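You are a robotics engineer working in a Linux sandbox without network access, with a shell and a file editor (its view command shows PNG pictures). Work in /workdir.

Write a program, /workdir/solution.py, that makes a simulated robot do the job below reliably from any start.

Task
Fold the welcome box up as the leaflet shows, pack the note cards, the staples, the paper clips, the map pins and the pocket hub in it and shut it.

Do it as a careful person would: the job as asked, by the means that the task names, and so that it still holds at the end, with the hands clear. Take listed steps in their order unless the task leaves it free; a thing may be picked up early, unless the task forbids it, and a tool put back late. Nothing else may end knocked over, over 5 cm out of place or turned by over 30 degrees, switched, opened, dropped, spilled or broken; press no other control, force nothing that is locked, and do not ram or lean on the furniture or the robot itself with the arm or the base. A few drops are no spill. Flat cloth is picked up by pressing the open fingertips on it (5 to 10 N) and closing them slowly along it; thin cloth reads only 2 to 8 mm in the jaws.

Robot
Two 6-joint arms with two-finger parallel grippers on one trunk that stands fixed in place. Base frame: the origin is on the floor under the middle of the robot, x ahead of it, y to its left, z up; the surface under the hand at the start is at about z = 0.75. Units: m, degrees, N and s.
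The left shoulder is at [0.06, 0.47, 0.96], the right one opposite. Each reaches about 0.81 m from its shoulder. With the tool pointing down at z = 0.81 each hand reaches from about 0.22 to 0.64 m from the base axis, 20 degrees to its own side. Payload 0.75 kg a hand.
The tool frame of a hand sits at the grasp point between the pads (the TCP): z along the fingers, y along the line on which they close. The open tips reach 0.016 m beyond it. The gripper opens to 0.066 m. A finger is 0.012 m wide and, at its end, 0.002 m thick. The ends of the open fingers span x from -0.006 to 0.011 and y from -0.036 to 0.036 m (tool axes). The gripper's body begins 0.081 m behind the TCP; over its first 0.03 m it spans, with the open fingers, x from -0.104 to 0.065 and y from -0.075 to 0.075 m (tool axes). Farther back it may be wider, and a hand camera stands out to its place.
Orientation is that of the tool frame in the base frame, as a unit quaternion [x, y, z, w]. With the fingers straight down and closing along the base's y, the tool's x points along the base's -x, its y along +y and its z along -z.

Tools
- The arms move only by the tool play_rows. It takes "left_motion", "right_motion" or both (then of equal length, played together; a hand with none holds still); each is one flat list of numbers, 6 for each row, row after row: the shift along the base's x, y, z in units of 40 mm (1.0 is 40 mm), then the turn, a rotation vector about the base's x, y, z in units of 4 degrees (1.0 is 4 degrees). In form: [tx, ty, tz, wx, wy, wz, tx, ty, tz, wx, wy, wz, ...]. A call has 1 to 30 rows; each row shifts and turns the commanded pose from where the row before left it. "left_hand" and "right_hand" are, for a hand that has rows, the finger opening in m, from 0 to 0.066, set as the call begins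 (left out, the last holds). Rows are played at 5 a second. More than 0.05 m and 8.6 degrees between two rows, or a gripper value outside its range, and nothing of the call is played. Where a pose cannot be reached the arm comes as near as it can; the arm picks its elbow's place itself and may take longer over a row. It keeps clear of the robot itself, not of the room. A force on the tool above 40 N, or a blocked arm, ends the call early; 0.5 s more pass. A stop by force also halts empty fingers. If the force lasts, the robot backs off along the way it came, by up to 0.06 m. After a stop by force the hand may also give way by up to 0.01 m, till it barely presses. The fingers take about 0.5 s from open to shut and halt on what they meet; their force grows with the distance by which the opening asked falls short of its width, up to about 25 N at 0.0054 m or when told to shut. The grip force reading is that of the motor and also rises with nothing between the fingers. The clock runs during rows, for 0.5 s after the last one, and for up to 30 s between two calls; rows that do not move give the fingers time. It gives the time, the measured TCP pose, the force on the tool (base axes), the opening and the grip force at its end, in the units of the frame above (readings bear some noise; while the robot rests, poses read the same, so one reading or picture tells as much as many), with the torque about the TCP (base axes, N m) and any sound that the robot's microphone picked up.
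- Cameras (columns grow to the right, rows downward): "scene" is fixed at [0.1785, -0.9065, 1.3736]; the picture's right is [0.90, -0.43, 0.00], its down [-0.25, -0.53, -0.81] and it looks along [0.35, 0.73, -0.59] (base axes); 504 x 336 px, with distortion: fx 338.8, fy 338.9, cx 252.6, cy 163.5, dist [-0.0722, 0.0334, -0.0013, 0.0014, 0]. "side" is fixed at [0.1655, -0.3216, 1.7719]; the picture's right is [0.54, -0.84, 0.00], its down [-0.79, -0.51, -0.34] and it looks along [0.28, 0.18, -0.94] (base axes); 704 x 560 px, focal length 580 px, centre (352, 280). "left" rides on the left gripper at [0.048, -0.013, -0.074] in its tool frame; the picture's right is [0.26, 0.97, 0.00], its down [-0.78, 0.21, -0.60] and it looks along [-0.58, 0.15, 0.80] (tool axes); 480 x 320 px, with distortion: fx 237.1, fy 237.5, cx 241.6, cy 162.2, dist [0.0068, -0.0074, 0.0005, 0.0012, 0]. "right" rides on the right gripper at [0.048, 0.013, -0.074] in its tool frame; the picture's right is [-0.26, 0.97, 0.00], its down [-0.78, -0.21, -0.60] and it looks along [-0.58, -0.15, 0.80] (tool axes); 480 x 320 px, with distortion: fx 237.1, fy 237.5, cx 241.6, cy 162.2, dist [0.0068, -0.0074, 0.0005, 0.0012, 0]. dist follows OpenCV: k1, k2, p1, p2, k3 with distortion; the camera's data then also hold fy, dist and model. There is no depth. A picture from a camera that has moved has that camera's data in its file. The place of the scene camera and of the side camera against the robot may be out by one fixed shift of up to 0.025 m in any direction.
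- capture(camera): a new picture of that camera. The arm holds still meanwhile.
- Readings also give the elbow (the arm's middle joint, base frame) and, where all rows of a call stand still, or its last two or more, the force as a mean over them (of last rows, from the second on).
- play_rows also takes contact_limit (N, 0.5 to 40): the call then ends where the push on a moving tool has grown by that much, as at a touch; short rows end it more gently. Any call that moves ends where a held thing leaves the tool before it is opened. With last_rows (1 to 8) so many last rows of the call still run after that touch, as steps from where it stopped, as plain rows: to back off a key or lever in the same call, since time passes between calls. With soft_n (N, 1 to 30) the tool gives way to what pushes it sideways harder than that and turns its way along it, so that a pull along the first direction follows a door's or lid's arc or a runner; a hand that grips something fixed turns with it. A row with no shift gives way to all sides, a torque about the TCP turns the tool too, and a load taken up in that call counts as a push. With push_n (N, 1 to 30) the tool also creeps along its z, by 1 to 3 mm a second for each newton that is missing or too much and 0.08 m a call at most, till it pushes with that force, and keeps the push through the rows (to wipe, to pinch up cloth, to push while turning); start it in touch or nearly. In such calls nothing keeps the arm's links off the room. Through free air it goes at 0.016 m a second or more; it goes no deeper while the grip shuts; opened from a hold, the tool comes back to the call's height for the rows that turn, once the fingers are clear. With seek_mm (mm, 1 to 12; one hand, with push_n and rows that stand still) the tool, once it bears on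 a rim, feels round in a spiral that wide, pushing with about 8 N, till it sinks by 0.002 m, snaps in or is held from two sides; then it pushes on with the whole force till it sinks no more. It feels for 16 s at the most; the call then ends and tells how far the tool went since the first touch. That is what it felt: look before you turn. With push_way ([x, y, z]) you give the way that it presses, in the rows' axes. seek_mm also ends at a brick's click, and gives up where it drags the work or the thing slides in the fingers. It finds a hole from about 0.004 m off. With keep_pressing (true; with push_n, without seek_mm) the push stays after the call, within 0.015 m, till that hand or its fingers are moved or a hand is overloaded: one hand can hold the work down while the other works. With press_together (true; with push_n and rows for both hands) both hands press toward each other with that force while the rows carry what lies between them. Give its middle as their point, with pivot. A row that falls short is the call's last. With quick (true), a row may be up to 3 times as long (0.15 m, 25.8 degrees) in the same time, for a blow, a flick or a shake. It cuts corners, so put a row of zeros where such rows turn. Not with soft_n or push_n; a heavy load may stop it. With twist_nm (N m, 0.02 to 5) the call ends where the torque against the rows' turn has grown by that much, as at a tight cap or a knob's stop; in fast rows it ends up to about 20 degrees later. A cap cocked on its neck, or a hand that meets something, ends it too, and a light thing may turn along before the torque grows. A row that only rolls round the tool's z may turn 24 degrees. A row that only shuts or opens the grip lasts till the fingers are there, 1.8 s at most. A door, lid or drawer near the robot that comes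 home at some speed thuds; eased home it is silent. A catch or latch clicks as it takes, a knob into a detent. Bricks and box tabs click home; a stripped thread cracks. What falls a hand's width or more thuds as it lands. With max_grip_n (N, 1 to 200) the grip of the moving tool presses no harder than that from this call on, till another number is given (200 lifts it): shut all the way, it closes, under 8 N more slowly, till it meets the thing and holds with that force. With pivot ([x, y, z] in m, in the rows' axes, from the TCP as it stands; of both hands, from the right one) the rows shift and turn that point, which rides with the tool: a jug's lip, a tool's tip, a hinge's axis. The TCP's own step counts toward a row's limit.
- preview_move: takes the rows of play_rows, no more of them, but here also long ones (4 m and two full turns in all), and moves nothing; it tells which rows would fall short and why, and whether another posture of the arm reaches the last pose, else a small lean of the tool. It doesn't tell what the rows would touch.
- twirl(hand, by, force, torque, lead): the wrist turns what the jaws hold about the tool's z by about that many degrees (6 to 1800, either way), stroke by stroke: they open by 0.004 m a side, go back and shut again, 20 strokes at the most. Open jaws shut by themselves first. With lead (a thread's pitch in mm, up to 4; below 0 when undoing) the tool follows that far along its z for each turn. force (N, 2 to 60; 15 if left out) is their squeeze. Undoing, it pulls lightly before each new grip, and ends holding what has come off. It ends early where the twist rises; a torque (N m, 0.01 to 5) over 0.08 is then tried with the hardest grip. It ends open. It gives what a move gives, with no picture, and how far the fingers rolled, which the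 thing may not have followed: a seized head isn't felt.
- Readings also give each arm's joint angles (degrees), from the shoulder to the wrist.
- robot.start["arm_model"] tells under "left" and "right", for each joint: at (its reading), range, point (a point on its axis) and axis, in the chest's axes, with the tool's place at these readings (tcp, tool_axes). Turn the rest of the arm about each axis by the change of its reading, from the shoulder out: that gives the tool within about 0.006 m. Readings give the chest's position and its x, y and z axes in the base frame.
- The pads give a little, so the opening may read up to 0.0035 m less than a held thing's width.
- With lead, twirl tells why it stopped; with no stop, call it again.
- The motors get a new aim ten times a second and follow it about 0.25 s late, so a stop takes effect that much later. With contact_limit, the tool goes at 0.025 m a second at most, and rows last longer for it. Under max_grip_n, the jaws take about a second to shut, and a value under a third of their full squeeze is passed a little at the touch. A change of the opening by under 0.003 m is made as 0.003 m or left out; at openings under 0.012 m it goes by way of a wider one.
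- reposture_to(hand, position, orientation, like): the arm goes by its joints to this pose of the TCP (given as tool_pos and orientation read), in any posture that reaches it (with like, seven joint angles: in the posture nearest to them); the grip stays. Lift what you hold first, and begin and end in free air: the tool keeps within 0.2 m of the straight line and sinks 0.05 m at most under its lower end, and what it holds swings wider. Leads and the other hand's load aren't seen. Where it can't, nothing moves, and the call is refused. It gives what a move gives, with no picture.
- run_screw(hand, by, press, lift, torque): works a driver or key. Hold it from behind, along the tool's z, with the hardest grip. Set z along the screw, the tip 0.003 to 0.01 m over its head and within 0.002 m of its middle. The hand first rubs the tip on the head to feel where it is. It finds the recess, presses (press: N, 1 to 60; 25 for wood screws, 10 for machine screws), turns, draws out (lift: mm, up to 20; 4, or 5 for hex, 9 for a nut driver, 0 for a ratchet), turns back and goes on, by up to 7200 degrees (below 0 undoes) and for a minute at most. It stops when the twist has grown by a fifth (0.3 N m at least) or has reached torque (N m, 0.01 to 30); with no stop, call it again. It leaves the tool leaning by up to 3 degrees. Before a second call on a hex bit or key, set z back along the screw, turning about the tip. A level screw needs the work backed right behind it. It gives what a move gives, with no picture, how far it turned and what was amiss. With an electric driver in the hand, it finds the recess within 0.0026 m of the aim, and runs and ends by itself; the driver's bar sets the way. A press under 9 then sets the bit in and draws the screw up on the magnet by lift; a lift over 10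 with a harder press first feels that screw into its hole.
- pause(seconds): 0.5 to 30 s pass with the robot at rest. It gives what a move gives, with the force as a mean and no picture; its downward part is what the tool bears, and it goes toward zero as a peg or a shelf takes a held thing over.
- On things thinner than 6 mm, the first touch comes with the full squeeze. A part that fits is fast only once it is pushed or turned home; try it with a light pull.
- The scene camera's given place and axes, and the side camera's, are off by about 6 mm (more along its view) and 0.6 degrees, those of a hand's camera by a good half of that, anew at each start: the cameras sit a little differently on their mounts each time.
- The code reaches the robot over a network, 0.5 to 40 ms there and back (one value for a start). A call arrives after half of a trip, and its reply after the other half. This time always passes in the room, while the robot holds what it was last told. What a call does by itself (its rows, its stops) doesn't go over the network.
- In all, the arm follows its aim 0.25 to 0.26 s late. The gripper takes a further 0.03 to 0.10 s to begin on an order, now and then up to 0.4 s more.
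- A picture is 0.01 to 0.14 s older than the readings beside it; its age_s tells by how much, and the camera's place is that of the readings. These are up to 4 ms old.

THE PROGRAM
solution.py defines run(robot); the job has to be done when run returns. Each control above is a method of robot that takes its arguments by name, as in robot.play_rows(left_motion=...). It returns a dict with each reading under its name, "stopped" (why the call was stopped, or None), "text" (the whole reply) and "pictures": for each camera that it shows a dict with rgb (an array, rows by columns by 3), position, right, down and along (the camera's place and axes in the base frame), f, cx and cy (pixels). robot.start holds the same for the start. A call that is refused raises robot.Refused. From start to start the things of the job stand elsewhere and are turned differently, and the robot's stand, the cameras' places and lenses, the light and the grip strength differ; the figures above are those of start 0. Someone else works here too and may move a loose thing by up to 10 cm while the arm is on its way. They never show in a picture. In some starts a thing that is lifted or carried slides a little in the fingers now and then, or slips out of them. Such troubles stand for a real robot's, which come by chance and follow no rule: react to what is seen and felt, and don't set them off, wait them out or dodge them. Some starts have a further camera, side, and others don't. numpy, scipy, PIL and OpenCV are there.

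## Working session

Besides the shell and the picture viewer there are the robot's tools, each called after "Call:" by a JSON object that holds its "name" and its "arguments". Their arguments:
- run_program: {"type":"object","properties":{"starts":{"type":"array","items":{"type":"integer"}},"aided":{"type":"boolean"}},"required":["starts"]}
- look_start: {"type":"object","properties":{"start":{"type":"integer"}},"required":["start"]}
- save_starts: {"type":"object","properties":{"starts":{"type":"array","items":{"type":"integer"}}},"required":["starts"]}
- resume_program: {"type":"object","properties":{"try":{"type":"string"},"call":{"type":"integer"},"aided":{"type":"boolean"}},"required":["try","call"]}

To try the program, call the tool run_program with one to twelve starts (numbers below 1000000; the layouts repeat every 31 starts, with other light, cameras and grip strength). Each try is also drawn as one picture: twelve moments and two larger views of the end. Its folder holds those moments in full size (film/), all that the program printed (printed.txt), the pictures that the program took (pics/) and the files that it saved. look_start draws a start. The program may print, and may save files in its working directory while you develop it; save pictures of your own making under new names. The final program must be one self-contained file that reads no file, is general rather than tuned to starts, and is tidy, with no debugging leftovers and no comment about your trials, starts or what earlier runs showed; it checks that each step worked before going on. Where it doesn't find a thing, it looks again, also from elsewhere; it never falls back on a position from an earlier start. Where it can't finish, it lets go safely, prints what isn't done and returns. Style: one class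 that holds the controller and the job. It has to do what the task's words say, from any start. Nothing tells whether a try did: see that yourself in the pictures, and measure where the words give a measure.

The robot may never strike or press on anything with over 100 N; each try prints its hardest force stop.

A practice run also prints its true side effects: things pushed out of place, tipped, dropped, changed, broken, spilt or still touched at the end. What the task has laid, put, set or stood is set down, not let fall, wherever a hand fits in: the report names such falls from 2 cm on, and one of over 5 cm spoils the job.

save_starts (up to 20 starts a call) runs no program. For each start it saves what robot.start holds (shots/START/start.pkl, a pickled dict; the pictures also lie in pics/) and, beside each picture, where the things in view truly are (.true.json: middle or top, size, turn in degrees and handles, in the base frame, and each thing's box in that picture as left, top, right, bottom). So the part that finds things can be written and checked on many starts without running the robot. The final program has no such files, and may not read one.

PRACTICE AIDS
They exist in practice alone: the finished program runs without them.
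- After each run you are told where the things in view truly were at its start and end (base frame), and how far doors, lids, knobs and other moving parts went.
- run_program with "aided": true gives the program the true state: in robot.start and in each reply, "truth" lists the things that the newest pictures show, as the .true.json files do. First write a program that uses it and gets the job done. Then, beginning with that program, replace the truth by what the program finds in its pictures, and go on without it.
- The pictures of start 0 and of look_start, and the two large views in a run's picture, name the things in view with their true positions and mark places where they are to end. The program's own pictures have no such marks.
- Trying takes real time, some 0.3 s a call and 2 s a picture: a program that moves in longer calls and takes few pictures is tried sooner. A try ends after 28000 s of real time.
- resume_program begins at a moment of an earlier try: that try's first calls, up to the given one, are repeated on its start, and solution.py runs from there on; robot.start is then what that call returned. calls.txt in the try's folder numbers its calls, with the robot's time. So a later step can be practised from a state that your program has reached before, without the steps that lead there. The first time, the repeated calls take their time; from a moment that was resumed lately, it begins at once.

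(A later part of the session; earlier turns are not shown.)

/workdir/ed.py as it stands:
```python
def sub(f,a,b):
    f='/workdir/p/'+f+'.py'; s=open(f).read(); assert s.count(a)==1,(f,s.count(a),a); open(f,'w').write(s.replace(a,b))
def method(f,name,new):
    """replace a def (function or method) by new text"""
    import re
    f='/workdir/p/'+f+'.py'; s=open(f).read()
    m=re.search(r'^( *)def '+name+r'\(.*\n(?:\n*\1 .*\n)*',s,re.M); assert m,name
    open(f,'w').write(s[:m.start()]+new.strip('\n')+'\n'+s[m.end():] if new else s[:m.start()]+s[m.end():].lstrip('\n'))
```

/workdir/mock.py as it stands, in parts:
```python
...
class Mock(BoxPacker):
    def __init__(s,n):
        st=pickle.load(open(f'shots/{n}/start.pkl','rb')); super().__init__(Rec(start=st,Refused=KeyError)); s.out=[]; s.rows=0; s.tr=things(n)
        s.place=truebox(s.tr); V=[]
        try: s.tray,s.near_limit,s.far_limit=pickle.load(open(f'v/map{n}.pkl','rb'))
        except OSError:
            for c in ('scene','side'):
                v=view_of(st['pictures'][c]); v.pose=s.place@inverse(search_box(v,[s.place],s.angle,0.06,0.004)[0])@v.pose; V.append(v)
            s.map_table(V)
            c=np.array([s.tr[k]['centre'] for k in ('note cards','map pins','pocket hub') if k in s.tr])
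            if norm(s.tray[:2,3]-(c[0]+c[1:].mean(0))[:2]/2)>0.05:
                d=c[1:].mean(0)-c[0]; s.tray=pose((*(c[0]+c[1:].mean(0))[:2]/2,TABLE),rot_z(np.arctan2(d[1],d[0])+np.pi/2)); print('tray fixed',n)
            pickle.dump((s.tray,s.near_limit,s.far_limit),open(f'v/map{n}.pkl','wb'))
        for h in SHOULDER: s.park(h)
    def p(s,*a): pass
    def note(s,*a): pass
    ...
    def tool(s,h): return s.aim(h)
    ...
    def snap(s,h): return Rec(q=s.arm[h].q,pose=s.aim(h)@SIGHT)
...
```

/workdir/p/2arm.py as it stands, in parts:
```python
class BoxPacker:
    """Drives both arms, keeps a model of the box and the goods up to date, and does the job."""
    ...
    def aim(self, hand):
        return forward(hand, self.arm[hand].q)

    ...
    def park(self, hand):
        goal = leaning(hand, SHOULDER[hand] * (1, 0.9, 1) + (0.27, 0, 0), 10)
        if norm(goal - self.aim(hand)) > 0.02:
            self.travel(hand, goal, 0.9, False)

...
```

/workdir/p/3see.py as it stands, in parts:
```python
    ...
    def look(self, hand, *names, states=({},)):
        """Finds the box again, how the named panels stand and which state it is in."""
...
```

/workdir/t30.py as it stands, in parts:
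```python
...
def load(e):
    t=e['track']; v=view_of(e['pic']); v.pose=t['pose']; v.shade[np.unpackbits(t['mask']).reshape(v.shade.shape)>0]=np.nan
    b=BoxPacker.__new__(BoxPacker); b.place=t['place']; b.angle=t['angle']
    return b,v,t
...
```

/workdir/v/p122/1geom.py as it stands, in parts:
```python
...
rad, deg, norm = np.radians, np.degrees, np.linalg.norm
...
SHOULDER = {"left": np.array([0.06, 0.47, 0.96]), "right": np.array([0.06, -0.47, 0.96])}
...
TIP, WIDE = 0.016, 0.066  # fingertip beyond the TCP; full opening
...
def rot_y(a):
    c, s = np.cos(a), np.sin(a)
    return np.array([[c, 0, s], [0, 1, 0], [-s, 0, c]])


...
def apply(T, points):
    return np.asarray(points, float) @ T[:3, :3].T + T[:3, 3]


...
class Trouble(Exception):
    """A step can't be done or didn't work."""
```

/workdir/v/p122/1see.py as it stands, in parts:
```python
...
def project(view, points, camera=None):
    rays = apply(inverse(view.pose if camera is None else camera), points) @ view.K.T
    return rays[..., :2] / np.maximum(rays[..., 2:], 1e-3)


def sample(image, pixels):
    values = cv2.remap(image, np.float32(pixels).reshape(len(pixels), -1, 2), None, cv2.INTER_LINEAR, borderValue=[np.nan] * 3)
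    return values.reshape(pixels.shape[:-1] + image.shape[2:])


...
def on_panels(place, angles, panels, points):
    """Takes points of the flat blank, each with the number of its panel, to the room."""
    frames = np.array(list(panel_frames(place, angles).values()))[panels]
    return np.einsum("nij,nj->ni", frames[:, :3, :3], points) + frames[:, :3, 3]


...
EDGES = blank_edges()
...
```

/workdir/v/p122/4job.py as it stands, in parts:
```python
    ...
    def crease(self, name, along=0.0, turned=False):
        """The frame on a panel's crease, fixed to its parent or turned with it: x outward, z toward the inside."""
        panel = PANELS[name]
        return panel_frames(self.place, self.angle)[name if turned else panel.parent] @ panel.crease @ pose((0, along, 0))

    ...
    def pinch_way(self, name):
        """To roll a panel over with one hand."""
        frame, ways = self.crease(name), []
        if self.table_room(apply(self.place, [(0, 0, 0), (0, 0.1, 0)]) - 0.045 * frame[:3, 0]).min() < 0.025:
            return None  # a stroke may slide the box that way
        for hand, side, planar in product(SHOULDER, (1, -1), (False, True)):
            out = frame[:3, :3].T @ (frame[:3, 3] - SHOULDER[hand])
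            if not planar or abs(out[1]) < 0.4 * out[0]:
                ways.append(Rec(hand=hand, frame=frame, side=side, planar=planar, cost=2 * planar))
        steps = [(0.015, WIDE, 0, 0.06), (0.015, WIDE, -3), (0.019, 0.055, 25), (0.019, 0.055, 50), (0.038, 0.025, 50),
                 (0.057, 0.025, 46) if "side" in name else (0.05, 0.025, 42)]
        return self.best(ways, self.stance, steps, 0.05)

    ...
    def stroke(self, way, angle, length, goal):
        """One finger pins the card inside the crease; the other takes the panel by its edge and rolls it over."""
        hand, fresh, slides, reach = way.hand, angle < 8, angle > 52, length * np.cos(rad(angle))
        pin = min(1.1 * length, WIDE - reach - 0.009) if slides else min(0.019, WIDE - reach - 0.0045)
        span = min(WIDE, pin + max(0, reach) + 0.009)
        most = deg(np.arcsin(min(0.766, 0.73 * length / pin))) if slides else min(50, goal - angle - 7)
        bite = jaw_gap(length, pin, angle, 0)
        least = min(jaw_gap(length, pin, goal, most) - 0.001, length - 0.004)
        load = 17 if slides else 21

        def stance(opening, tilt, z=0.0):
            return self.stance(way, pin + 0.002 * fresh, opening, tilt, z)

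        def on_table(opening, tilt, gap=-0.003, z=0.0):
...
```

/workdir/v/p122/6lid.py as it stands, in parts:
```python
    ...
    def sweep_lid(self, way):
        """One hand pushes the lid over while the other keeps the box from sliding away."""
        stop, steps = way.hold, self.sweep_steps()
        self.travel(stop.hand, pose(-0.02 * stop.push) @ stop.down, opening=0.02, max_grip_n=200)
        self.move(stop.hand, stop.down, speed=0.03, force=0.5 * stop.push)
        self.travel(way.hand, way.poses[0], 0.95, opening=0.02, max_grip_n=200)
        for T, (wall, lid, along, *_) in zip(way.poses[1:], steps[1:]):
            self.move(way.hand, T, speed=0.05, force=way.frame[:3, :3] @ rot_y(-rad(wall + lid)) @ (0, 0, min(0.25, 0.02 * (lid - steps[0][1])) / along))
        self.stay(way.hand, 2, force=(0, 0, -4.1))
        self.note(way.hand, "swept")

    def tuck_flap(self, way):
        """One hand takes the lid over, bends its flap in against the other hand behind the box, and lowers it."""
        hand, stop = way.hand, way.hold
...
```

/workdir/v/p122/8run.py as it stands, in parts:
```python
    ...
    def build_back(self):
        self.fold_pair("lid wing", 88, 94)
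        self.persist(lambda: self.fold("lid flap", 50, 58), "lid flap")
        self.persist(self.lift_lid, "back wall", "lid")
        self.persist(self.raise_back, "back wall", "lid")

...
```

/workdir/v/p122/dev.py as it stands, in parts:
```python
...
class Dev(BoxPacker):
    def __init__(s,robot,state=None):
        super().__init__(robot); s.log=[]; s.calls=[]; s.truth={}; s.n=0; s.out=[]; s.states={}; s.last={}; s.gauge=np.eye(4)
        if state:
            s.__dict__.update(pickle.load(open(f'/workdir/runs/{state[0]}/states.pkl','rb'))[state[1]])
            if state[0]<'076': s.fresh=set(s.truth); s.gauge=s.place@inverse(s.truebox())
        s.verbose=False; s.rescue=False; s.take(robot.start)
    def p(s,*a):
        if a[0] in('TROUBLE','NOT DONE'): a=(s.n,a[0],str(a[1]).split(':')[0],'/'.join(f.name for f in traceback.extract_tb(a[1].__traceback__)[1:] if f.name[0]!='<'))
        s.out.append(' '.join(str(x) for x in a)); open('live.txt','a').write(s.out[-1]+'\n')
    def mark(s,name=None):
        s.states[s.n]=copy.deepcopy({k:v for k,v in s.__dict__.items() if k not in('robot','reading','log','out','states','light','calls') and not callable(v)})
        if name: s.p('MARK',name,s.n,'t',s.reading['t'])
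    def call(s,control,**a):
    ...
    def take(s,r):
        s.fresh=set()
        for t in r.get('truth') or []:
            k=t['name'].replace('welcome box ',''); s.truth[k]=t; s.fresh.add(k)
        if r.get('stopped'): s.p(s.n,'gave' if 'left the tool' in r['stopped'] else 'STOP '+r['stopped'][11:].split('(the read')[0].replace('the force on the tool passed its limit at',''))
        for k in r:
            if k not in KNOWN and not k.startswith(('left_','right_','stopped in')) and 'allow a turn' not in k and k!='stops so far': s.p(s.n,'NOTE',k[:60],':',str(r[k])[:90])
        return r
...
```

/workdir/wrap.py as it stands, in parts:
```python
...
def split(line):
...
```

```bash
cd /workdir && python3 - <<'E'
from ed import *
sub('4job','pin = min(1.1 * length, WIDE - reach - 0.009) if slides','pin = min(0.95 * length, WIDE - reach - 0.009) if slides')
sub('4job','most = deg(np.arcsin(min(0.766, 0.73 * length / pin))) if slides else min(50, goal - angle - 7)','most = min(50, goal - angle - 7)')
sub('4job','''(0.057, 0.025, 46) if "side" in name else (0.05, 0.025, 42)]''','''(0.052 if "side" in name else 0.045, 0.025, 50)]''')
sub('8run','"lid wing", 88, 94','"lid wing", 91.5, 95')
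E
cat t45.py; python3 t45.py '1[12][1289]' | cut -c1-170 | head -60
```

```text
"""sweep end and tuck start in all runs"""
import pickle,sys,glob
from lib import *
for r in sorted(glob.glob('runs/'+sys.argv[1]+'_*')):
    C=pickle.load(open(r+'/calls.pkl','rb')); S=pickle.load(open(r+'/states.pkl','rb'))
    idx=[i for i,c in enumerate(C) if c['where'][-1][0]=='tuck_flap']
    if not idx: continue
    i=idx[0]; st=S[max(k for k in S if k<=C[i]['n'])]; P=st['place']
    h=max(SHOULDER,key=lambda h:norm(C[i][h]['aim']-C[i-1][h]['aim'])); o=OTHER[h]
    def f(c,h):
        tip=lambda q:apply(inverse(P)@forward(h,q),(0,0,TIP))*1000
        return ' '.join(f'{v:4.0f}' for v in (*(tip(c[h]['q'])-tip(c[h]['aim']))[1:],*(P[:3,:3].T@c[h]['F'])[1:]))+' |'
    print(r[5:8],r[14:].ljust(3),h[0],f"bw{st['angle']['back wall']:3.0f} l{st['angle']['lid']:3.0f} lf{st['angle']['lid flap']:3.0f} w{st['angle']['left lid wing']:3.0f}{st['angle']['right lid wing']:3.0f}",f(C[i-4],o),f(C[i-1],o),f(C[i],h),f(C[i+1],h),f(C[i+2],h))
112 31  l bw 36 l -0 lf 59 w 97 92   -4    1    6    3 |   -0   -2    1    3 |  -87    1   -4   -0 |    3    2   -5   -0 |    2    3    0    1 |
112 66  l bw 37 l -0 lf 55 w 96 95   -6   -1    4    4 |    1   -5    1    2 | -107   -0   -4   -1 |    1    1   -5   -1 |    2   -0    1    2 |
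112 67  l bw 39 l -1 lf 53 w 97 96   -2   -1    5    4 |    3   -3    2    3 |  -89    1   -4   -0 |    2    0   -5   -0 |    1    1   -1    2 |
112 69  l bw 37 l -0 lf 57 w 94 95   -2   -0    3    2 |    2   -2    1    3 |    1    2   -4    0 |    1   -1    1    1 |    0   -2    0    1 |
112 71  l bw 38 l -0 lf 59 w 95 94   -5   -2    3    3 |   -1   -3    1    4 |    1    0   -6   -1 |    3    1    1    2 |    2    0    1    1 |
112 75  l bw 37 l -1 lf 57 w 96 96   -4    2    4    4 |    1   -3    1    3 |  -20   -0   -6   -1 |   -1   -1   -7   -0 |    3    2    0    2 |
112 76  l bw 39 l -1 lf 55 w 94 95   -7    0    4    4 |    1   -3    4    3 |    0    1   -6   -0 |    1    3    0    2 |    1    3    2    3 |
112 81  l bw 36 l -0 lf 58 w 94 96   -8   -1    3    2 |   -2   -3    0    1 |    0    2   -5   -0 |    1   -2    1    1 |    1   -2    0    1 |
118 108 l bw 39 l -0 lf 59 w 95 93   -4   -1    5    4 |    2   -4    1    2 |  -88   -1   -3   -1 |    3    0   -4    0 |   -1   -1   -1    2 |
118 110 l bw 39 l -0 lf 50 w 95 94   -4    2    5    5 |    2   -1    3    3 |  -35    1   -3   -1 |    1    0   -5   -1 |    1    3    1    1 |
118 112 l bw 36 l  2 lf 53 w 96 96   -4    1    5    4 |    2   -2    2    3 |    1    4   -2   -0 |    1   -0    0    2 |    1   -1    0    2 |
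118 115 l bw 38 l -1 lf 57 w 95 92   -7   -3    4    4 |    0   -6    2    3 |  -93   -1   -4   -0 |   -2   -2   -5   -1 |    0    2   -0    2 |
118 117 l bw 37 l -0 lf 56 w 96 90   -6    1    5    4 |   -0   -3    1    3 |  -90    3   -3   -1 |    2    3   -4   -1 |   -0    0   -1    2 |
118 119 l bw 37 l  2 lf 59 w 95 94   -6   -2    4    4 |    1   -5    1    3 |  -88   -0   -4   -1 |    4   -0   -6   -1 |   -0    3    1    2 |
118 120 l bw 38 l -1 lf 52 w 95 95   -4   -1    4    4 |    3   -4    2    4 |   -0    0   -8   -0 |    2    2    0    2 |    2    1   -0    2 |
118 121 l bw 37 l -0 lf 58 w 92 95   -2   -1    5    4 |    3   -4    3    2 |  -90   -1   -4   -0 |    1    1   -6   -1 |    0    1    1    2 |
118 123 l bw 40 l -1 lf 61 w 96 91   -5   -1    4    4 |    1   -4    0    3 |  -71    2   -4   -0 |    1    2   -4   -2 |    1    0    0    3 |
118 95  l bw 41 l -0 lf 62 w 94 92   -4   -2    5    3 |    1   -5    1    4 | -106   -4   -4   -0 |    6    4   -6   -0 |   -1   -0   -1    3 |
118 99  l bw 38 l  2 lf 56 w 94 92   -2   -1    5    4 |    3   -5    2    3 |  -71    0   -4   -1 |    2    0   -4   -0 |    1    2    1    2 |
119 125 l bw 38 l -0 lf 59 w 95 93   -3   -2    5    4 |    2   -4    1    2 |    0    1   -5   -1 |    1    2    1    2 |    1    2    1    2 |
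119 127 l bw 37 l -0 lf 54 w 94 93   -5    0    5    4 |    2   -3    2    3 |    2    1   -5   -0 |    1    2    0    2 |    1    2    1    2 |
119 129 l bw 38 l  1 lf 60 w 95 91   -2   -0    5    3 |    3   -2    3    3 |  -92    1   -3   -2 |    2    2   -4    0 |    1    2    1    3 |
119 131 l bw 38 l -1 lf 53 w 96 91   -3    0    5    5 |    3   -3    3    3 |    0    1   -4   -0 |   -0   -1    0    2 |   -0   -1   -1    1 |
119 132 r bw 36 l -0 lf 55 w 94 96  -12   -2    5    3 |   -5   -3    2    3 |    2    2   -2   -0 |    1   -1    0    2 |   -0   -2    1    2 |
119 133 l bw 39 l  0 lf 58 w 95 93   -4    0    4    4 |    1   -3    2    3 | -108    2   -4   -1 |    2   -0   -6   -1 |    2    3    1    2 |
119 134 l bw 39 l -0 lf 52 w 95 95   -3    0    3    4 |    3   -3    2    5 |    2    1   -4   -0 |    1    1   -1    2 |    1    1    1    2 |
119 135 l bw 37 l -2 lf 56 w 91 94   -2    1    6    3 |    3   -3    2    4 |    1    0   -4   -1 |    2    2    1    2 |    1    2    0    2 |
119 136 l bw 34 l -0 lf 63 w 96 91   -5   -2    6    3 |   -0   -5    2    3 |    4    3   -5   -1 |   -2    2    1    3 |   -3   -0    0    2 |
119 137 l bw 37 l  2 lf 62 w 90 95   -0    0    4    3 |    4   -1    3    4 |    3    2   -5   -2 |    2    2    1    2 |    2    2    1    2 |
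119 138 l bw 38 l  0 lf 58 w 93 90   -4   -3    7    4 |    2   -6    4    4 |   -2   -3   -4   -1 |    2   -1    1    3 |    2   -1    1    2 |
121 124 l bw 37 l -0 lf 56 w 96 92   -6   -0    3    5 |    2   -4    2    2 |  -94   -3   -5   -1 |   -3   -5   -6   -1 |    1    2   -1    2 |
121 139 l bw 40 l -3 lf 55 w 96 96   -7   -0    2    5 |    2   -4    1    4 |  -92    1   -4   -0 |   -0   -0   -5   -1 |    0    2   -0    2 |
121 140 l bw 38 l -0 lf 58 w 97 95   -7   -0    4    3 |   -2   -3    0    2 |    1    1   -5   -0 |    1    2   -0    2 |    1    1   -0    2 |
121 142 l bw 38 l -2 lf 53 w 95 95   -4    0    6    3 |    1   -2    1    2 |  -89    4   -3   -1 |    2    3   -5   -1 |   -0    0    1    2 |
121 144 l bw 38 l -0 lf 56 w 92 95   -2   -0    6    4 |    3   -5    3    3 |  -87   -0   -4   -1 |    3   -0   -6   -1 |    1    2   -1    2 |
121 145 l bw 38 l -1 lf 55 w 94 96   -6    0    4    4 |    1   -4    3    4 |  -92   -1   -3   -0 |   -1   -2   -6   -1 |    2    3    0    2 |
121 147 l bw 37 l -0 lf 59 w 94 96   -7   -1    5    4 |   -1   -2    0    4 |  -92    1   -4   -1 |   -1    1   -6   -0 |    1    2    1    3 |
121 149 l bw 38 l -0 lf 53 w 95 95   -4    0    3    4 |    2   -3    1    3 |  -73   -1   -5   -1 |   -2   -2   -7   -0 |    1    3    1    2 |
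121 153 l bw 40 l -2 lf 53 w 94 92   -9    0    4    3 |   -2   -3    2    3 |  -71    3   -4   -0 |    3    3   -7   -1 |    2    2    1    2 |
121 159 l bw 39 l -0 lf 58 w 95 93   -5    0    6    4 |    2   -3    4    3 |   -0    1   -4   -1 |    1    1    1    2 |    0    1    1    0 |
121 166 l bw 37 l -1 lf 60 w 88 93   -6    0    4    4 |    1   -3    3    4 |  -93   -2   -4    0 |   -0   -1   -4    0 |    2    2   -1    1 |
122 170 l bw 38 l -1 lf 57 w 94 96   -4   -1    5    3 |   -0   -5    2    2 |    1    2   -3   -1 |   -1   -0    0    2 |   -2   -0    0    1 |
122 171 l bw 38 l -0 lf 56 w 93 91   -6    2    4    4 |    0   -2    2    2 |    2    1   -5   -1 |    2    2    1    4 |    2    2    1    2 |
122 177 l bw 38 l -1 lf 57 w 96 96   -4   -0    4    5 |    3   -5    3    4 |  -78   -4   -4   -0 |   -3   -3   -5    1 |   -1    2   -0    2 |
122 178 l bw 36 l -1 lf 53 w 96 96   -5   -0    3    4 |   -0   -4    1    3 |    1    1   -4   -1 |    3    3   -0    2 |    3    3    1    2 |
122 180 l bw 37 l  1 lf 58 w 94 95   -5    1    4    5 |    1   -3    2    2 |  -74    2   -4   -0 |   -3    3   -7   -1 |    4   -1    1    3 |
122 181 l bw 38 l  1 lf 59 w 94 90   -5    1    7    7 |    4    5    8   11 |  -74   -1   -4    0 |   -4   -1   -7    0 |   26   45    6   26 |
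122 183 l bw 36 l -0 lf 58 w 96 92   -3    1    5    4 |   -0   -2    1    3 |  -70   -3   -4    0 |    1   -3   -4   -1 |    1    3    1    2 |
122 185 l bw 38 l  1 lf 57 w 95 93   -6   -1    5    4 |    1   -2    1    4 |  -88    4   -4   -0 |    3    5   -5   -2 |    1    1    0    2 |
122 190 l bw 38 l  2 lf 52 w 98 94   -6   -4    6    3 |   -0   -4    2    3 |    3    1   -6   -1 |    1    3    0    3 |    1    2    1    2 |
122 194 r bw 36 l -2 lf 53 w 90 95   -2    7   13   10 |   10   11    8    8 |   -5   -0   -7    2 |   38   33    1    4 |   33   31    8   36 |
122 197 l bw 38 l -0 lf 57 w 95 95   -5   -0    3    4 |    2   -4    1    2 |   -0   -0   -6   -1 |    2    2   -0    2 |    2    2    0    2 |
```

```bash
cd /workdir && python3 - <<'E'
from ed import *
sub('6lid','''        self.note(way.hand, "swept")
''','''        self.note(way.hand, "swept")
        if self.tool(way.hand)[2, 3] > self.aim(way.hand)[2, 3] + 0.002 and self.reading[way.hand + "_ft_force"][2] > 6.5:
            raise Trouble("the lid caught on something")
''')
s=open('mock.py').read()
s=s.replace("        for h in SHOULDER: s.park(h)\n","        for h in SHOULDER: s.robot.capture=lambda camera:st; BoxPacker.snap(s,h)\n        s.robot=Rec(start=st,Refused=KeyError)\n        for h in SHOULDER: s.park(h)\n")
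open('mock.py','w').write(s)
sub('dev',"s.verbose=False; s.rescue=False; s.take(robot.start)","s.verbose=False; s.rescue=False; s.take(robot.start)\n        if state:\n            for h in SHOULDER: s.snap(h)")
sub('dev',"        s.states[s.n]=copy.deepcopy(","        views={h:getattr(a,'view',None) for h,a in s.arm.items()}\n        for a in s.arm.values(): a.view=None\n        s.states[s.n]=copy.deepcopy(")
sub('dev',"        if name: s.p('MARK'","        for h,a in s.arm.items(): a.view=views[h]\n        if name: s.p('MARK'")
E
./mk; cat > t51.py <<'E'
"""ear visibility with the new cost"""
from mock import *
import glob
V=[]
for r in sorted(glob.glob('runs/122_*')):
    L=pickle.load(open(r+'/log.pkl','rb')); S=pickle.load(open(r+'/states.pkl','rb')); m=Mock(int(r.split('start')[1])%31); views={h:a.view for h,a in m.arm.items()}; o=[]
    for e in L:
        t=e.get('track')
        if not t or not t['names'] or 'ear' not in t['names'][0] or int(e['tag']) not in S: continue
        n=t['names'][0]; m.__dict__.update({k:v for k,v in S[int(e['tag'])].items() if k!='n'}); m.angle=dict(t['angle'])
        for h in SHOULDER: m.arm[h].view=views[h]
        h=e['cam']; v=views[h]; tips=np.array([apply(m.crease(n),rot_y(-a)@(0.07,0,0)) for a in rad(range(-50,101,25))])
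        allp=on_panels(m.place,m.angle,EDGES.panel,EDGES.middle)
        def vis(): 
            c=m.aim(h)@v.seat; return [np.isfinite(sample(v.hidden,project(v,p,c))).mean() for p in(tips,allp)]+[norm(c[:2,3]-m.crease(n)[:2,3])]
        a=vis(); m.look(h,n); V.append(a+vis())
V=np.array(V); print(np.percentile(V,(0,10,25,50,90),axis=0).round(2))
E
python3 t51.py
```

```text
[[0.29 0.38 0.03 1.   0.38 0.03]
 [0.43 0.52 0.04 1.   0.51 0.04]
 [0.71 0.58 0.05 1.   0.58 0.05]
 [0.86 0.63 0.07 1.   0.63 0.07]
 [1.   0.75 0.09 1.   0.75 0.09]]
```

```bash
cd /workdir && cat p/x.py && ./mk
OMP_NUM_THREADS=1 python3 m1.py 8 19 > v/mock.txt; ./mm
```

```text
STATE=None
def job(d): d.work(); d.cap('scene'); d.last={}; d.p('END',d.tr(),'clicks',d.clicks)
8 sh11 E>l39 F>r19 F>r25 M>r18 P>l18 cpu305 ; 19 sh10 P>l13 cpu23 ; 
```

Call:
{"name": "run_program", "arguments": {"starts": [174,194,198,199,200,203,204,206,207,210,212,213], "aided": true}}

```text
start 174: the program ran to its end; ended at 2087 s after 1030 calls; force stops 0; side effects: none; picture: runs/123_start174/film.png
truly, at the start (base frame, m): welcome box middle [0.393, -0.211, 0.751], turned -173.0 degrees; note cards middle [0.71, 0.206, 0.763], turned -55.0 degrees; welcome box inside top [0.393, -0.212, 0.753], turned -173.0 degrees; staples middle [0.622, 0.185, 0.762], turned 30.0 degrees; paper clips middle [0.658, 0.13, 0.764], turned 35.0 degrees; map pins middle [0.537, 0.138, 0.764], turned 28.0 degrees; pocket hub middle [0.574, 0.081, 0.762], turned 34.0 degrees; welcome box front wall middle [0.381, -0.105, 0.751], turned to -0.0 degrees (shut 90.0, open 0.0); welcome box wall top middle [0.377, -0.078, 0.751], turned to -0.0 degrees (shut 90.0, open 0.0); welcome box right front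 ear middle [0.256, -0.118, 0.751], turned to -0.0 degrees (shut 90.0, open 0.0); welcome box inner wall middle [0.374, -0.052, 0.751], turned to -0.0 degrees (shut 90.0, open 0.0); welcome box right side middle [0.268, -0.225, 0.751], turned to 0.0 degrees (shut 90.0, open 0.0); welcome box left front ear middle [0.505, -0.089, 0.751], turned to -0.0 degrees (shut 90.0, open 0.0); welcome box left side middle [0.518, -0.196, 0.751], turned to 0.0 degrees (shut 90.0, open 0.0); welcome box back wall middle [0.405, -0.316, 0.751], turned to -0.0 degrees (shut 90.0, open 0.0); welcome box right back ear middle [0.28, -0.33, 0.751], turned to 0.0 degrees (shut 90.0, open 0.0)
truly, at the end (base frame, m): welcome box middle [0.383, -0.035, 0.751], turned -168.0 degrees; note cards middle [0.387, -0.049, 0.762], turned -78.0 degrees; welcome box inside top [0.383, -0.037, 0.753], turned -168.0 degrees; staples middle [0.323, -0.023, 0.761], turned -78.0 degrees; paper clips middle [0.431, 0.001, 0.763], turned -79.0 degrees; map pins middle [0.339, -0.085, 0.763], turned -78.0 degrees; pocket hub middle [0.449, -0.064, 0.761], turned -78.0 degrees; welcome box back wall middle [0.4, -0.116, 0.776], turned to 87.4 degrees (shut 90.0, open 0.0); box leaflet middle [0.69, -0.36, 0.883], turned -94.0 degrees; welcome box left back ear middle [0.471, -0.096, 0.775], turned to 90.9 degrees (shut 90.0, open 0.0); welcome box right lid wing middle [0.29, -0.058, 0.782], turned to 93.6 degrees (shut 90.0, open 0.0); welcome box wall top middle [0.367, 0.042, 0.799], turned to 90.7 degrees (shut 90.0, open 0.0); welcome box right side middle [0.284, -0.056, 0.776], turned to 91.6 degrees (shut 90.0, open 0.0); welcome box lid middle [0.384, -0.042, 0.801], turned to 91.8 degrees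 (shut 90.0, open 0.0); welcome box front wall middle [0.366, 0.045, 0.776], turned to 89.4 degrees (shut 90.0, open 0.0); welcome box left front ear middle [0.437, 0.056, 0.775], turned to 89.6 degrees (shut 90.0, open 0.0)
truly, parts that move: welcome box front wall turns from 90 (shut) to 0 (open) degrees: -0 at the start, -4.8 to 91 on the way, 89.4 at the end; welcome box wall top turns from 90 (shut) to 0 (open) degrees: -0 at the start, -0.1 to 98.5 on the way, 90.7 at the end; welcome box right front ear turns from 90 (shut) to 0 (open) degrees: -0 at the start, -78.9 to 154 on the way, 89.6 at the end; welcome box inner wall turns from 90 (shut) to 0 (open) degrees: -0 at the start, -1 to 109.9 on the way, 88.4 at the end; welcome box right side turns from 90 (shut) to 0 (open) degrees: 0 at the start, 0 to 161.9 on the way, 91.6 at the end; welcome box left front ear turns from 90 (shut) to 0 (open) degrees: -0 at the start, -78.9 to 146.6 on the way, 89.6 at the end; welcome box left side turns from 90 (shut) to 0 (open) degrees: 0 at the start, 0 to 161.7 on the way, 91.5 at the end; welcome box back wall turns from 90 (shut) to 0 (open) degrees: -0 at the start, -3.5 to 90.6 on the way, 87.4 at the end

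start 194: the program ran to its end; ended at 2188 s after 1004 calls; force stops 0; side effects: none; picture: runs/123_start194/film.png
truly, at the start (base frame, m): welcome box middle [0.523, -0.32, 0.751], turned 163.0 degrees; note cards middle [0.388, 0.188, 0.763], turned -4.0 degrees; welcome box inside top [0.522, -0.321, 0.753], turned 163.0 degrees; staples middle [0.35, 0.106, 0.762], turned 81.0 degrees; paper clips middle [0.415, 0.101, 0.764], turned 86.0 degrees; map pins middle [0.334, 0.01, 0.764], turned 79.0 degrees; pocket hub middle [0.402, 0.004, 0.762], turned 85.0 degrees; goods tray middle [0.376, 0.091, 0.754], turned -7.0 degrees; welcome box right side middle [0.403, -0.282, 0.751], turned to 0.0 degrees (shut 90.0, open 0.0); welcome box right front ear middle [0.435, -0.18, 0.751], turned to -0.0 degrees (shut 90.0, open 0.0); welcome box right back ear middle [0.372, -0.383, 0.751], turned to 0.0 degrees (shut 90.0, open 0.0); welcome box front wall middle [0.554, -0.219, 0.751], turned to -0.0 degrees (shut 90.0, open 0.0); welcome box wall top middle [0.562, -0.192, 0.751], turned to -0.0 degrees (shut 90.0, open 0.0); welcome box inner wall middle [0.57, -0.167, 0.751], turned to -0.0 degrees (shut 90.0, open 0.0); welcome box back wall middle [0.491, -0.421, 0.751], turned to -0.0 degrees (shut 90.0, open 0.0); welcome box right lid wing middle [0.35, -0.485, 0.751], turned to 0.0 degrees (shut 90.0, open 0.0)
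truly, at the end (base frame, m): welcome box middle [0.345, -0.227, 0.751], turned -18.0 degrees; note cards middle [0.355, -0.214, 0.762], turned 69.0 degrees; welcome box inside top [0.346, -0.225, 0.753], turned -18.0 degrees; staples middle [0.39, -0.272, 0.761], turned 72.0 degrees; paper clips middle [0.285, -0.233, 0.763], turned -109.0 degrees; map pins middle [0.412, -0.207, 0.763], turned -108.0 degrees; pocket hub middle [0.306, -0.178, 0.761], turned 72.0 degrees; welcome box wall top middle [0.321, -0.302, 0.799], turned to 92.8 degrees (shut 90.0, open 0.0); welcome box lid flap middle [0.324, -0.294, 0.789], turned to 89.4 degrees (shut 90.0, open 0.0); welcome box front wall middle [0.32, -0.305, 0.776], turned to 89.4 degrees (shut 90.0, open 0.0); welcome box inner wall middle [0.323, -0.298, 0.776], turned to 86.3 degrees (shut 90.0, open 0.0); welcome box left front ear middle [0.253, -0.28, 0.775], turned to 89.6 degrees (shut 90.0, open 0.0); welcome box lid middle [0.347, -0.22, 0.804], turned to 89.4 degrees (shut 90.0, open 0.0); welcome box right lid wing middle [0.437, -0.253, 0.786], turned to 95.4 degrees (shut 90.0, open 0.0); welcome box right side middle [0.441, -0.257, 0.776], turned to 91.6 degrees (shut 90.0, open 0.0); welcome box left lid wing middle [0.256, -0.195, 0.786], turned to 97.0 degrees (shut 90.0, open 0.0)
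truly, parts that move: welcome box right side turns from 90 (shut) to 0 (open) degrees: 0 at the start, 0 to 156.1 on the way, 91.6 at the end; welcome box right front ear turns from 90 (shut) to 0 (open) degrees: -0 at the start, -64.5 to 146.8 on the way, 89.6 at the end; welcome box right back ear turns from 90 (shut) to 0 (open) degrees: 0 at the start, -64.5 to 154 on the way, 89.7 at the end; welcome box front wall turns from 90 (shut) to 0 (open) degrees: -0 at the start, -2.1 to 90.7 on the way, 89.4 at the end; welcome box wall top turns from 90 (shut) to 0 (open) degrees: -0 at the start, -0.1 to 98.8 on the way, 92.8 at the end; welcome box inner wall turns from 90 (shut) to 0 (open) degrees: -0 at the start, -1 to 109.5 on the way, 86.3 at the end; welcome box back wall turns from 90 (shut) to 0 (open) degrees: -0 at the start, -1.3 to 90.6 on the way, 87.1 at the end; welcome box right lid wing turns from 90 (shut) to 0 (open) degrees: 0 at the start, 0 to 164.7 on the way, 95.4 at the end

start 198: the program ran to its end; ended at 1878 s after 906 calls; force stops 0; side effects: none; picture: runs/123_start198/film.png
truly, at the start (base frame, m): welcome box middle [0.455, -0.127, 0.751], turned 150.0 degrees; note cards middle [0.58, 0.339, 0.763], turned 10.0 degrees; welcome box inside top [0.454, -0.129, 0.753], turned 150.0 degrees; staples middle [0.563, 0.251, 0.762], turned 95.0 degrees; paper clips middle [0.628, 0.26, 0.764], turned 100.0 degrees; map pins middle [0.57, 0.154, 0.764], turned 93.0 degrees; pocket hub middle [0.637, 0.164, 0.762], turned 99.0 degrees; welcome box right side middle [0.346, -0.064, 0.751], turned to 0.0 degrees (shut 90.0, open 0.0); welcome box right front ear middle [0.4, 0.029, 0.751], turned to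 -0.0 degrees (shut 90.0, open 0.0); welcome box right back ear middle [0.294, -0.156, 0.751], turned to 0.0 degrees (shut 90.0, open 0.0); welcome box front wall middle [0.508, -0.036, 0.751], turned to -0.0 degrees (shut 90.0, open 0.0); welcome box back wall middle [0.402, -0.219, 0.751], turned to -0.0 degrees (shut 90.0, open 0.0); welcome box wall top middle [0.522, -0.012, 0.751], turned to -0.0 degrees (shut 90.0, open 0.0); welcome box inner wall middle [0.535, 0.011, 0.751], turned to -0.0 degrees (shut 90.0, open 0.0); welcome box right lid wing middle [0.251, -0.251, 0.751], turned to 0.0 degrees (shut 90.0, open 0.0); welcome box lid middle [0.352, -0.306, 0.751], turned to 0.0 degrees (shut 90.0, open 0.0)
truly, at the end (base frame, m): welcome box middle [0.413, -0.002, 0.751], turned 164.0 degrees; note cards middle [0.407, -0.012, 0.762], turned -106.0 degrees; welcome box inside top [0.412, -0.004, 0.753], turned 164.0 degrees; staples middle [0.366, 0.037, 0.761], turned 72.0 degrees; paper clips middle [0.471, 0.009, 0.763], turned 73.0 degrees; map pins middle [0.349, -0.024, 0.763], turned 75.0 degrees; pocket hub middle [0.458, -0.052, 0.761], turned 74.0 degrees; welcome box right front ear middle [0.365, 0.092, 0.775], turned to 89.6 degrees (shut 90.0, open 0.0); goods tray middle [0.593, 0.242, 0.754], turned 7.0 degrees; welcome box wall top middle [0.434, 0.073, 0.8], turned to 90.4 degrees (shut 90.0, open 0.0); welcome box back wall middle [0.391, -0.082, 0.776], turned to 87.4 degrees (shut 90.0, open 0.0); welcome box front wall middle [0.435, 0.076, 0.776], turned to 89.4 degrees (shut 90.0, open 0.0); welcome box left back ear middle [0.463, -0.097, 0.775], turned to 90.5 degrees (shut 90.0, open 0.0); welcome box inner wall middle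 [0.433, 0.07, 0.776], turned to 88.7 degrees (shut 90.0, open 0.0); welcome box lid flap middle [0.432, 0.065, 0.782], turned to 87.8 degrees (shut 90.0, open 0.0); welcome box right side middle [0.316, 0.025, 0.776], turned to 91.6 degrees (shut 90.0, open 0.0)
truly, parts that move: welcome box right side turns from 90 (shut) to 0 (open) degrees: 0 at the start, 0 to 150.7 on the way, 91.6 at the end; welcome box right front ear turns from 90 (shut) to 0 (open) degrees: -0 at the start, -43.5 to 147.3 on the way, 89.6 at the end; welcome box right back ear turns from 90 (shut) to 0 (open) degrees: 0 at the start, -43.4 to 153.6 on the way, 90.4 at the end; welcome box front wall turns from 90 (shut) to 0 (open) degrees: -0 at the start, -3.1 to 90.9 on the way, 89.4 at the end; welcome box back wall turns from 90 (shut) to 0 (open) degrees: -0 at the start, -2.2 to 90.6 on the way, 87.4 at the end; welcome box wall top turns from 90 (shut) to 0 (open) degrees: -0 at the start, -0 to 98.6 on the way, 90.4 at the end; welcome box inner wall turns from 90 (shut) to 0 (open) degrees: -0 at the start, -1 to 109.9 on the way, 88.7 at the end; welcome box right lid wing turns from 90 (shut) to 0 (open) degrees: 0 at the start, 0 to 162.9 on the way, 95.3 at the end

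start 199: the program ran to its end; ended at 1959 s after 943 calls; force stops 0; side effects: none; picture: runs/123_start199/film.png
truly, at the start (base frame, m): welcome box middle [0.406, -0.247, 0.751], turned -177.0 degrees; note cards middle [0.486, 0.177, 0.763], turned 30.0 degrees; welcome box inside top [0.407, -0.249, 0.753], turned -177.0 degrees; staples middle [0.5, 0.088, 0.762], turned 115.0 degrees; paper clips middle [0.558, 0.12, 0.764], turned 120.0 degrees; map pins middle [0.54, 0.0, 0.764], turned 113.0 degrees; pocket hub middle [0.6, 0.033, 0.762], turned 119.0 degrees; goods tray middle [0.53, 0.09, 0.754], turned 27.0 degrees; welcome box inner wall middle [0.398, -0.087, 0.751], turned to -0.0 degrees (shut 90.0, open 0.0); welcome box right front ear middle [0.275, -0.147, 0.751], turned to -0.0 degrees (shut 90.0, open 0.0); welcome box right side middle [0.281, -0.254, 0.751], turned to 0.0 degrees (shut 90.0, open 0.0); welcome box wall top middle [0.399, -0.114, 0.751], turned to -0.0 degrees (shut 90.0, open 0.0); welcome box front wall middle [0.401, -0.141, 0.751], turned to -0.0 degrees (shut 90.0, open 0.0); welcome box right back ear middle [0.287, -0.359, 0.751], turned to 0.0 degrees (shut 90.0, open 0.0); welcome box back wall middle [0.412, -0.353, 0.751], turned to -0.0 degrees (shut 90.0, open 0.0); welcome box left front ear middle [0.526, -0.133, 0.751], turned to -0.0 degrees (shut 90.0, open 0.0)
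truly, at the end (base frame, m): welcome box middle [0.321, -0.067, 0.751], turned 179.0 degrees; note cards middle [0.316, -0.074, 0.762], turned 89.0 degrees; welcome box inside top [0.321, -0.068, 0.753], turned 179.0 degrees; staples middle [0.264, -0.037, 0.761], turned 88.0 degrees; paper clips middle [0.376, -0.04, 0.763], turned 92.0 degrees; map pins middle [0.266, -0.109, 0.763], turned 88.0 degrees; pocket hub middle [0.376, -0.104, 0.761], turned 89.0 degrees; welcome box back wall middle [0.32, -0.149, 0.776], turned to 87.4 degrees (shut 90.0, open 0.0); welcome box left back ear middle [0.394, -0.145, 0.775], turned to 90.5 degrees (shut 90.0, open 0.0); welcome box right back ear middle [0.246, -0.144, 0.775], turned to 90.3 degrees (shut 90.0, open 0.0); welcome box lid middle [0.321, -0.074, 0.8], turned to 92.0 degrees (shut 90.0, open 0.0); box leaflet middle [0.71, -0.434, 0.883], turned -103.0 degrees; welcome box left lid wing middle [0.416, -0.072, 0.782], turned to 95.7 degrees (shut 90.0, open 0.0); welcome box right lid wing middle [0.226, -0.069, 0.782], turned to 96.4 degrees (shut 90.0, open 0.0); welcome box left side middle [0.422, -0.068, 0.776], turned to 91.6 degrees (shut 90.0, open 0.0); welcome box right side middle [0.22, -0.065, 0.776], turned to 91.4 degrees (shut 90.0, open 0.0)
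truly, parts that move: welcome box inner wall turns from 90 (shut) to 0 (open) degrees: -0 at the start, -0.5 to 110.1 on the way, 86.4 at the end; welcome box right front ear turns from 90 (shut) to 0 (open) degrees: -0 at the start, -70.9 to 147.8 on the way, 89.6 at the end; welcome box right side turns from 90 (shut) to 0 (open) degrees: 0 at the start, 0 to 158.6 on the way, 91.4 at the end; welcome box wall top turns from 90 (shut) to 0 (open) degrees: -0 at the start, -0.1 to 98.9 on the way, 92.7 at the end; welcome box front wall turns from 90 (shut) to 0 (open) degrees: -0 at the start, -3.4 to 90.9 on the way, 89.4 at the end; welcome box right back ear turns from 90 (shut) to 0 (open) degrees: 0 at the start, -70.9 to 154.5 on the way, 90.3 at the end; welcome box back wall turns from 90 (shut) to 0 (open) degrees: -0 at the start, -1.1 to 90.6 on the way, 87.4 at the end; welcome box left front ear turns from 90 (shut) to 0 (open) degrees: -0 at the start, -65.2 to 149.1 on the way, 89.6 at the end

start 200: the program ran to its end; ended at 1936 s after 945 calls; force stops 0; side effects: none; picture: runs/123_start200/film.png
truly, at the start (base frame, m): welcome box middle [0.388, -0.195, 0.751], turned 155.0 degrees; note cards middle [0.56, 0.323, 0.763], turned 20.0 degrees; welcome box inside top [0.387, -0.196, 0.753], turned 155.0 degrees; staples middle [0.558, 0.233, 0.762], turned 105.0 degrees; paper clips middle [0.621, 0.254, 0.764], turned 110.0 degrees; map pins middle [0.583, 0.139, 0.764], turned 103.0 degrees; pocket hub middle [0.647, 0.16, 0.762], turned 109.0 degrees; welcome box right front ear middle [0.319, -0.044, 0.751], turned to -0.0 degrees (shut 90.0, open 0.0); welcome box right side middle [0.274, -0.142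, 0.751], turned to 0.0 degrees (shut 90.0, open 0.0); welcome box front wall middle [0.432, -0.098, 0.751], turned to -0.0 degrees (shut 90.0, open 0.0); welcome box right back ear middle [0.23, -0.238, 0.751], turned to 0.0 degrees (shut 90.0, open 0.0); welcome box wall top middle [0.444, -0.074, 0.751], turned to -0.0 degrees (shut 90.0, open 0.0); welcome box inner wall middle [0.455, -0.049, 0.751], turned to -0.0 degrees (shut 90.0, open 0.0); welcome box back wall middle [0.344, -0.291, 0.751], turned to -0.0 degrees (shut 90.0, open 0.0); welcome box right lid wing middle [0.196, -0.336, 0.751], turned to 0.0 degrees (shut 90.0, open 0.0); welcome box left front ear middle [0.547, -0.149, 0.751], turned to -0.0 degrees (shut 90.0, open 0.0)
truly, at the end (base frame, m): welcome box middle [0.394, 0.022, 0.751], turned -173.0 degrees; note cards middle [0.39, 0.015, 0.762], turned -83.0 degrees; welcome box inside top [0.394, 0.02, 0.753], turned -173.0 degrees; staples middle [0.334, 0.042, 0.761], turned 96.0 degrees; paper clips middle [0.446, 0.053, 0.763], turned 98.0 degrees; map pins middle [0.342, -0.023, 0.763], turned 99.0 degrees; pocket hub middle [0.452, -0.008, 0.761], turned 97.0 degrees; welcome box wall top middle [0.384, 0.1, 0.799], turned to 92.4 degrees (shut 90.0, open 0.0); welcome box front wall middle [0.384, 0.103, 0.776], turned to 89.4 degrees (shut 90.0, open 0.0); welcome box lid flap middle [0.385, 0.091, 0.786], turned to 88.7 degrees (shut 90.0, open 0.0); welcome box inner wall middle [0.385, 0.096, 0.776], turned to 86.7 degrees (shut 90.0, open 0.0); welcome box right front ear middle [0.313, 0.091, 0.775], turned to 89.6 degrees (shut 90.0, open 0.0); goods tray middle [0.589, 0.23, 0.754], turned 17.0 degrees; welcome box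 left front ear middle [0.455, 0.108, 0.775], turned to 89.6 degrees (shut 90.0, open 0.0); welcome box right back ear middle [0.33, -0.065, 0.775], turned to 89.9 degrees (shut 90.0, open 0.0); welcome box back wall middle [0.404, -0.061, 0.776], turned to 87.2 degrees (shut 90.0, open 0.0)
truly, parts that move: welcome box right front ear turns from 90 (shut) to 0 (open) degrees: -0 at the start, -78.9 to 146.8 on the way, 89.6 at the end; welcome box right side turns from 90 (shut) to 0 (open) degrees: 0 at the start, 0 to 161.7 on the way, 91.5 at the end; welcome box front wall turns from 90 (shut) to 0 (open) degrees: -0 at the start, -4.9 to 90.7 on the way, 89.4 at the end; welcome box right back ear turns from 90 (shut) to 0 (open) degrees: 0 at the start, -78.9 to 153.3 on the way, 89.9 at the end; welcome box wall top turns from 90 (shut) to 0 (open) degrees: -0 at the start, -0.1 to 98.1 on the way, 92.4 at the end; welcome box inner wall turns from 90 (shut) to 0 (open) degrees: -0 at the start, -1 to 109.9 on the way, 86.7 at the end; welcome box back wall turns from 90 (shut) to 0 (open) degrees: -0 at the start, -1.1 to 90.6 on the way, 87.2 at the end; welcome box right lid wing turns from 90 (shut) to 0 (open) degrees: 0 at the start, 0 to 164.8 on the way, 96.2 at the end

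start 203: the program ran to its end; ended at 1903 s after 939 calls; force stops 0; side effects: none; picture: runs/123_start203/film.png
truly, at the start (base frame, m): welcome box middle [0.42, -0.274, 0.751], turned -8.0 degrees; note cards middle [0.579, 0.179, 0.763], turned -97.0 degrees; welcome box inside top [0.42, -0.272, 0.753], turned -8.0 degrees; staples middle [0.499, 0.221, 0.762], turned -12.0 degrees; paper clips middle [0.49, 0.156, 0.764], turned -7.0 degrees; map pins middle [0.404, 0.241, 0.764], turned -14.0 degrees; pocket hub middle [0.395, 0.174, 0.762], turned -8.0 degrees; welcome box left back ear middle [0.31, -0.152, 0.751], turned to 0.0 degrees (shut 90.0, open 0.0); goods tray middle [0.483, 0.196, 0.754], turned -100.0 degrees; welcome box left lid wing middle [0.334, -0.051, 0.751], turned to 0.0 degrees (shut 90.0, open 0.0); welcome box back wall middle [0.434, -0.169, 0.751], turned to -0.0 degrees (shut 90.0, open 0.0); welcome box left side middle [0.295, -0.256, 0.751], turned to 0.0 degrees (shut 90.0, open 0.0); welcome box lid middle [0.448, -0.07, 0.751], turned to 0.0 degrees (shut 90.0, open 0.0); welcome box lid flap middle [0.462, 0.025, 0.751], turned to 0.0 degrees (shut 90.0, open 0.0); welcome box left front ear middle [0.28, -0.363, 0.751], turned to -0.0 degrees (shut 90.0, open 0.0); welcome box right back ear middle [0.558, -0.187, 0.751], turned to 0.0 degrees (shut 90.0, open 0.0)
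truly, at the end (base frame, m): welcome box middle [0.397, 0.009, 0.751], turned -175.0 degrees; note cards middle [0.394, -0.002, 0.762], turned -85.0 degrees; staples middle [0.339, 0.03, 0.761], turned -87.0 degrees; paper clips middle [0.453, 0.04, 0.763], turned -83.0 degrees; map pins middle [0.346, -0.035, 0.763], turned 96.0 degrees; pocket hub middle [0.452, -0.017, 0.761], turned 95.0 degrees; goods tray middle [0.483, 0.196, 0.754], turned -100.0 degrees; welcome box wall top middle [0.39, 0.087, 0.799], turned to 90.7 degrees (shut 90.0, open 0.0); welcome box front wall middle [0.39, 0.09, 0.776], turned to 89.4 degrees (shut 90.0, open 0.0); welcome box right front ear middle [0.319, 0.08, 0.775], turned to 89.6 degrees (shut 90.0, open 0.0); welcome box inner wall middle [0.39, 0.083, 0.776], turned to 88.5 degrees (shut 90.0, open 0.0); welcome box lid flap middle [0.391, 0.079, 0.783], turned to 88.1 degrees (shut 90.0, open 0.0); welcome box right back ear middle [0.331, -0.076, 0.775], turned to 90.0 degrees (shut 90.0, open 0.0); welcome box left front ear middle [0.461, 0.094, 0.775], turned to 89.6 degrees (shut 90.0, open 0.0); welcome box back wall middle [0.405, -0.074, 0.776], turned to 87.3 degrees (shut 90.0, open 0.0); welcome box left back ear middle [0.478, -0.062, 0.775], turned to 89.9 degrees (shut 90.0, open 0.0)
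truly, parts that move: welcome box left back ear turns from 90 (shut) to 0 (open) degrees: 0 at the start, -49.5 to 154.1 on the way, 89.9 at the end; welcome box left lid wing turns from 90 (shut) to 0 (open) degrees: 0 at the start, 0 to 163.8 on the way, 97.4 at the end; welcome box back wall turns from 90 (shut) to 0 (open) degrees: -0 at the start, -2.8 to 90.6 on the way, 87.3 at the end; welcome box left side turns from 90 (shut) to 0 (open) degrees: 0 at the start, 0 to 152 on the way, 91.5 at the end; welcome box lid turns from 90 (shut) to 0 (open) degrees: 0 at the start, -2.1 to 91.5 on the way, 91.3 at the end; welcome box lid flap turns from 90 (shut) to 0 (open) degrees: 0 at the start, 0 to 118.5 on the way, 88.1 at the end; welcome box left front ear turns from 90 (shut) to 0 (open) degrees: -0 at the start, -49.6 to 147.7 on the way, 89.6 at the end; welcome box right back ear turns from 90 (shut) to 0 (open) degrees: 0 at the start, -54.9 to 153.3 on the way, 90 at the end

start 204: the program ran to its end; ended at 1879 s after 920 calls; force stops 0; side effects: none; picture: runs/123_start204/film.png
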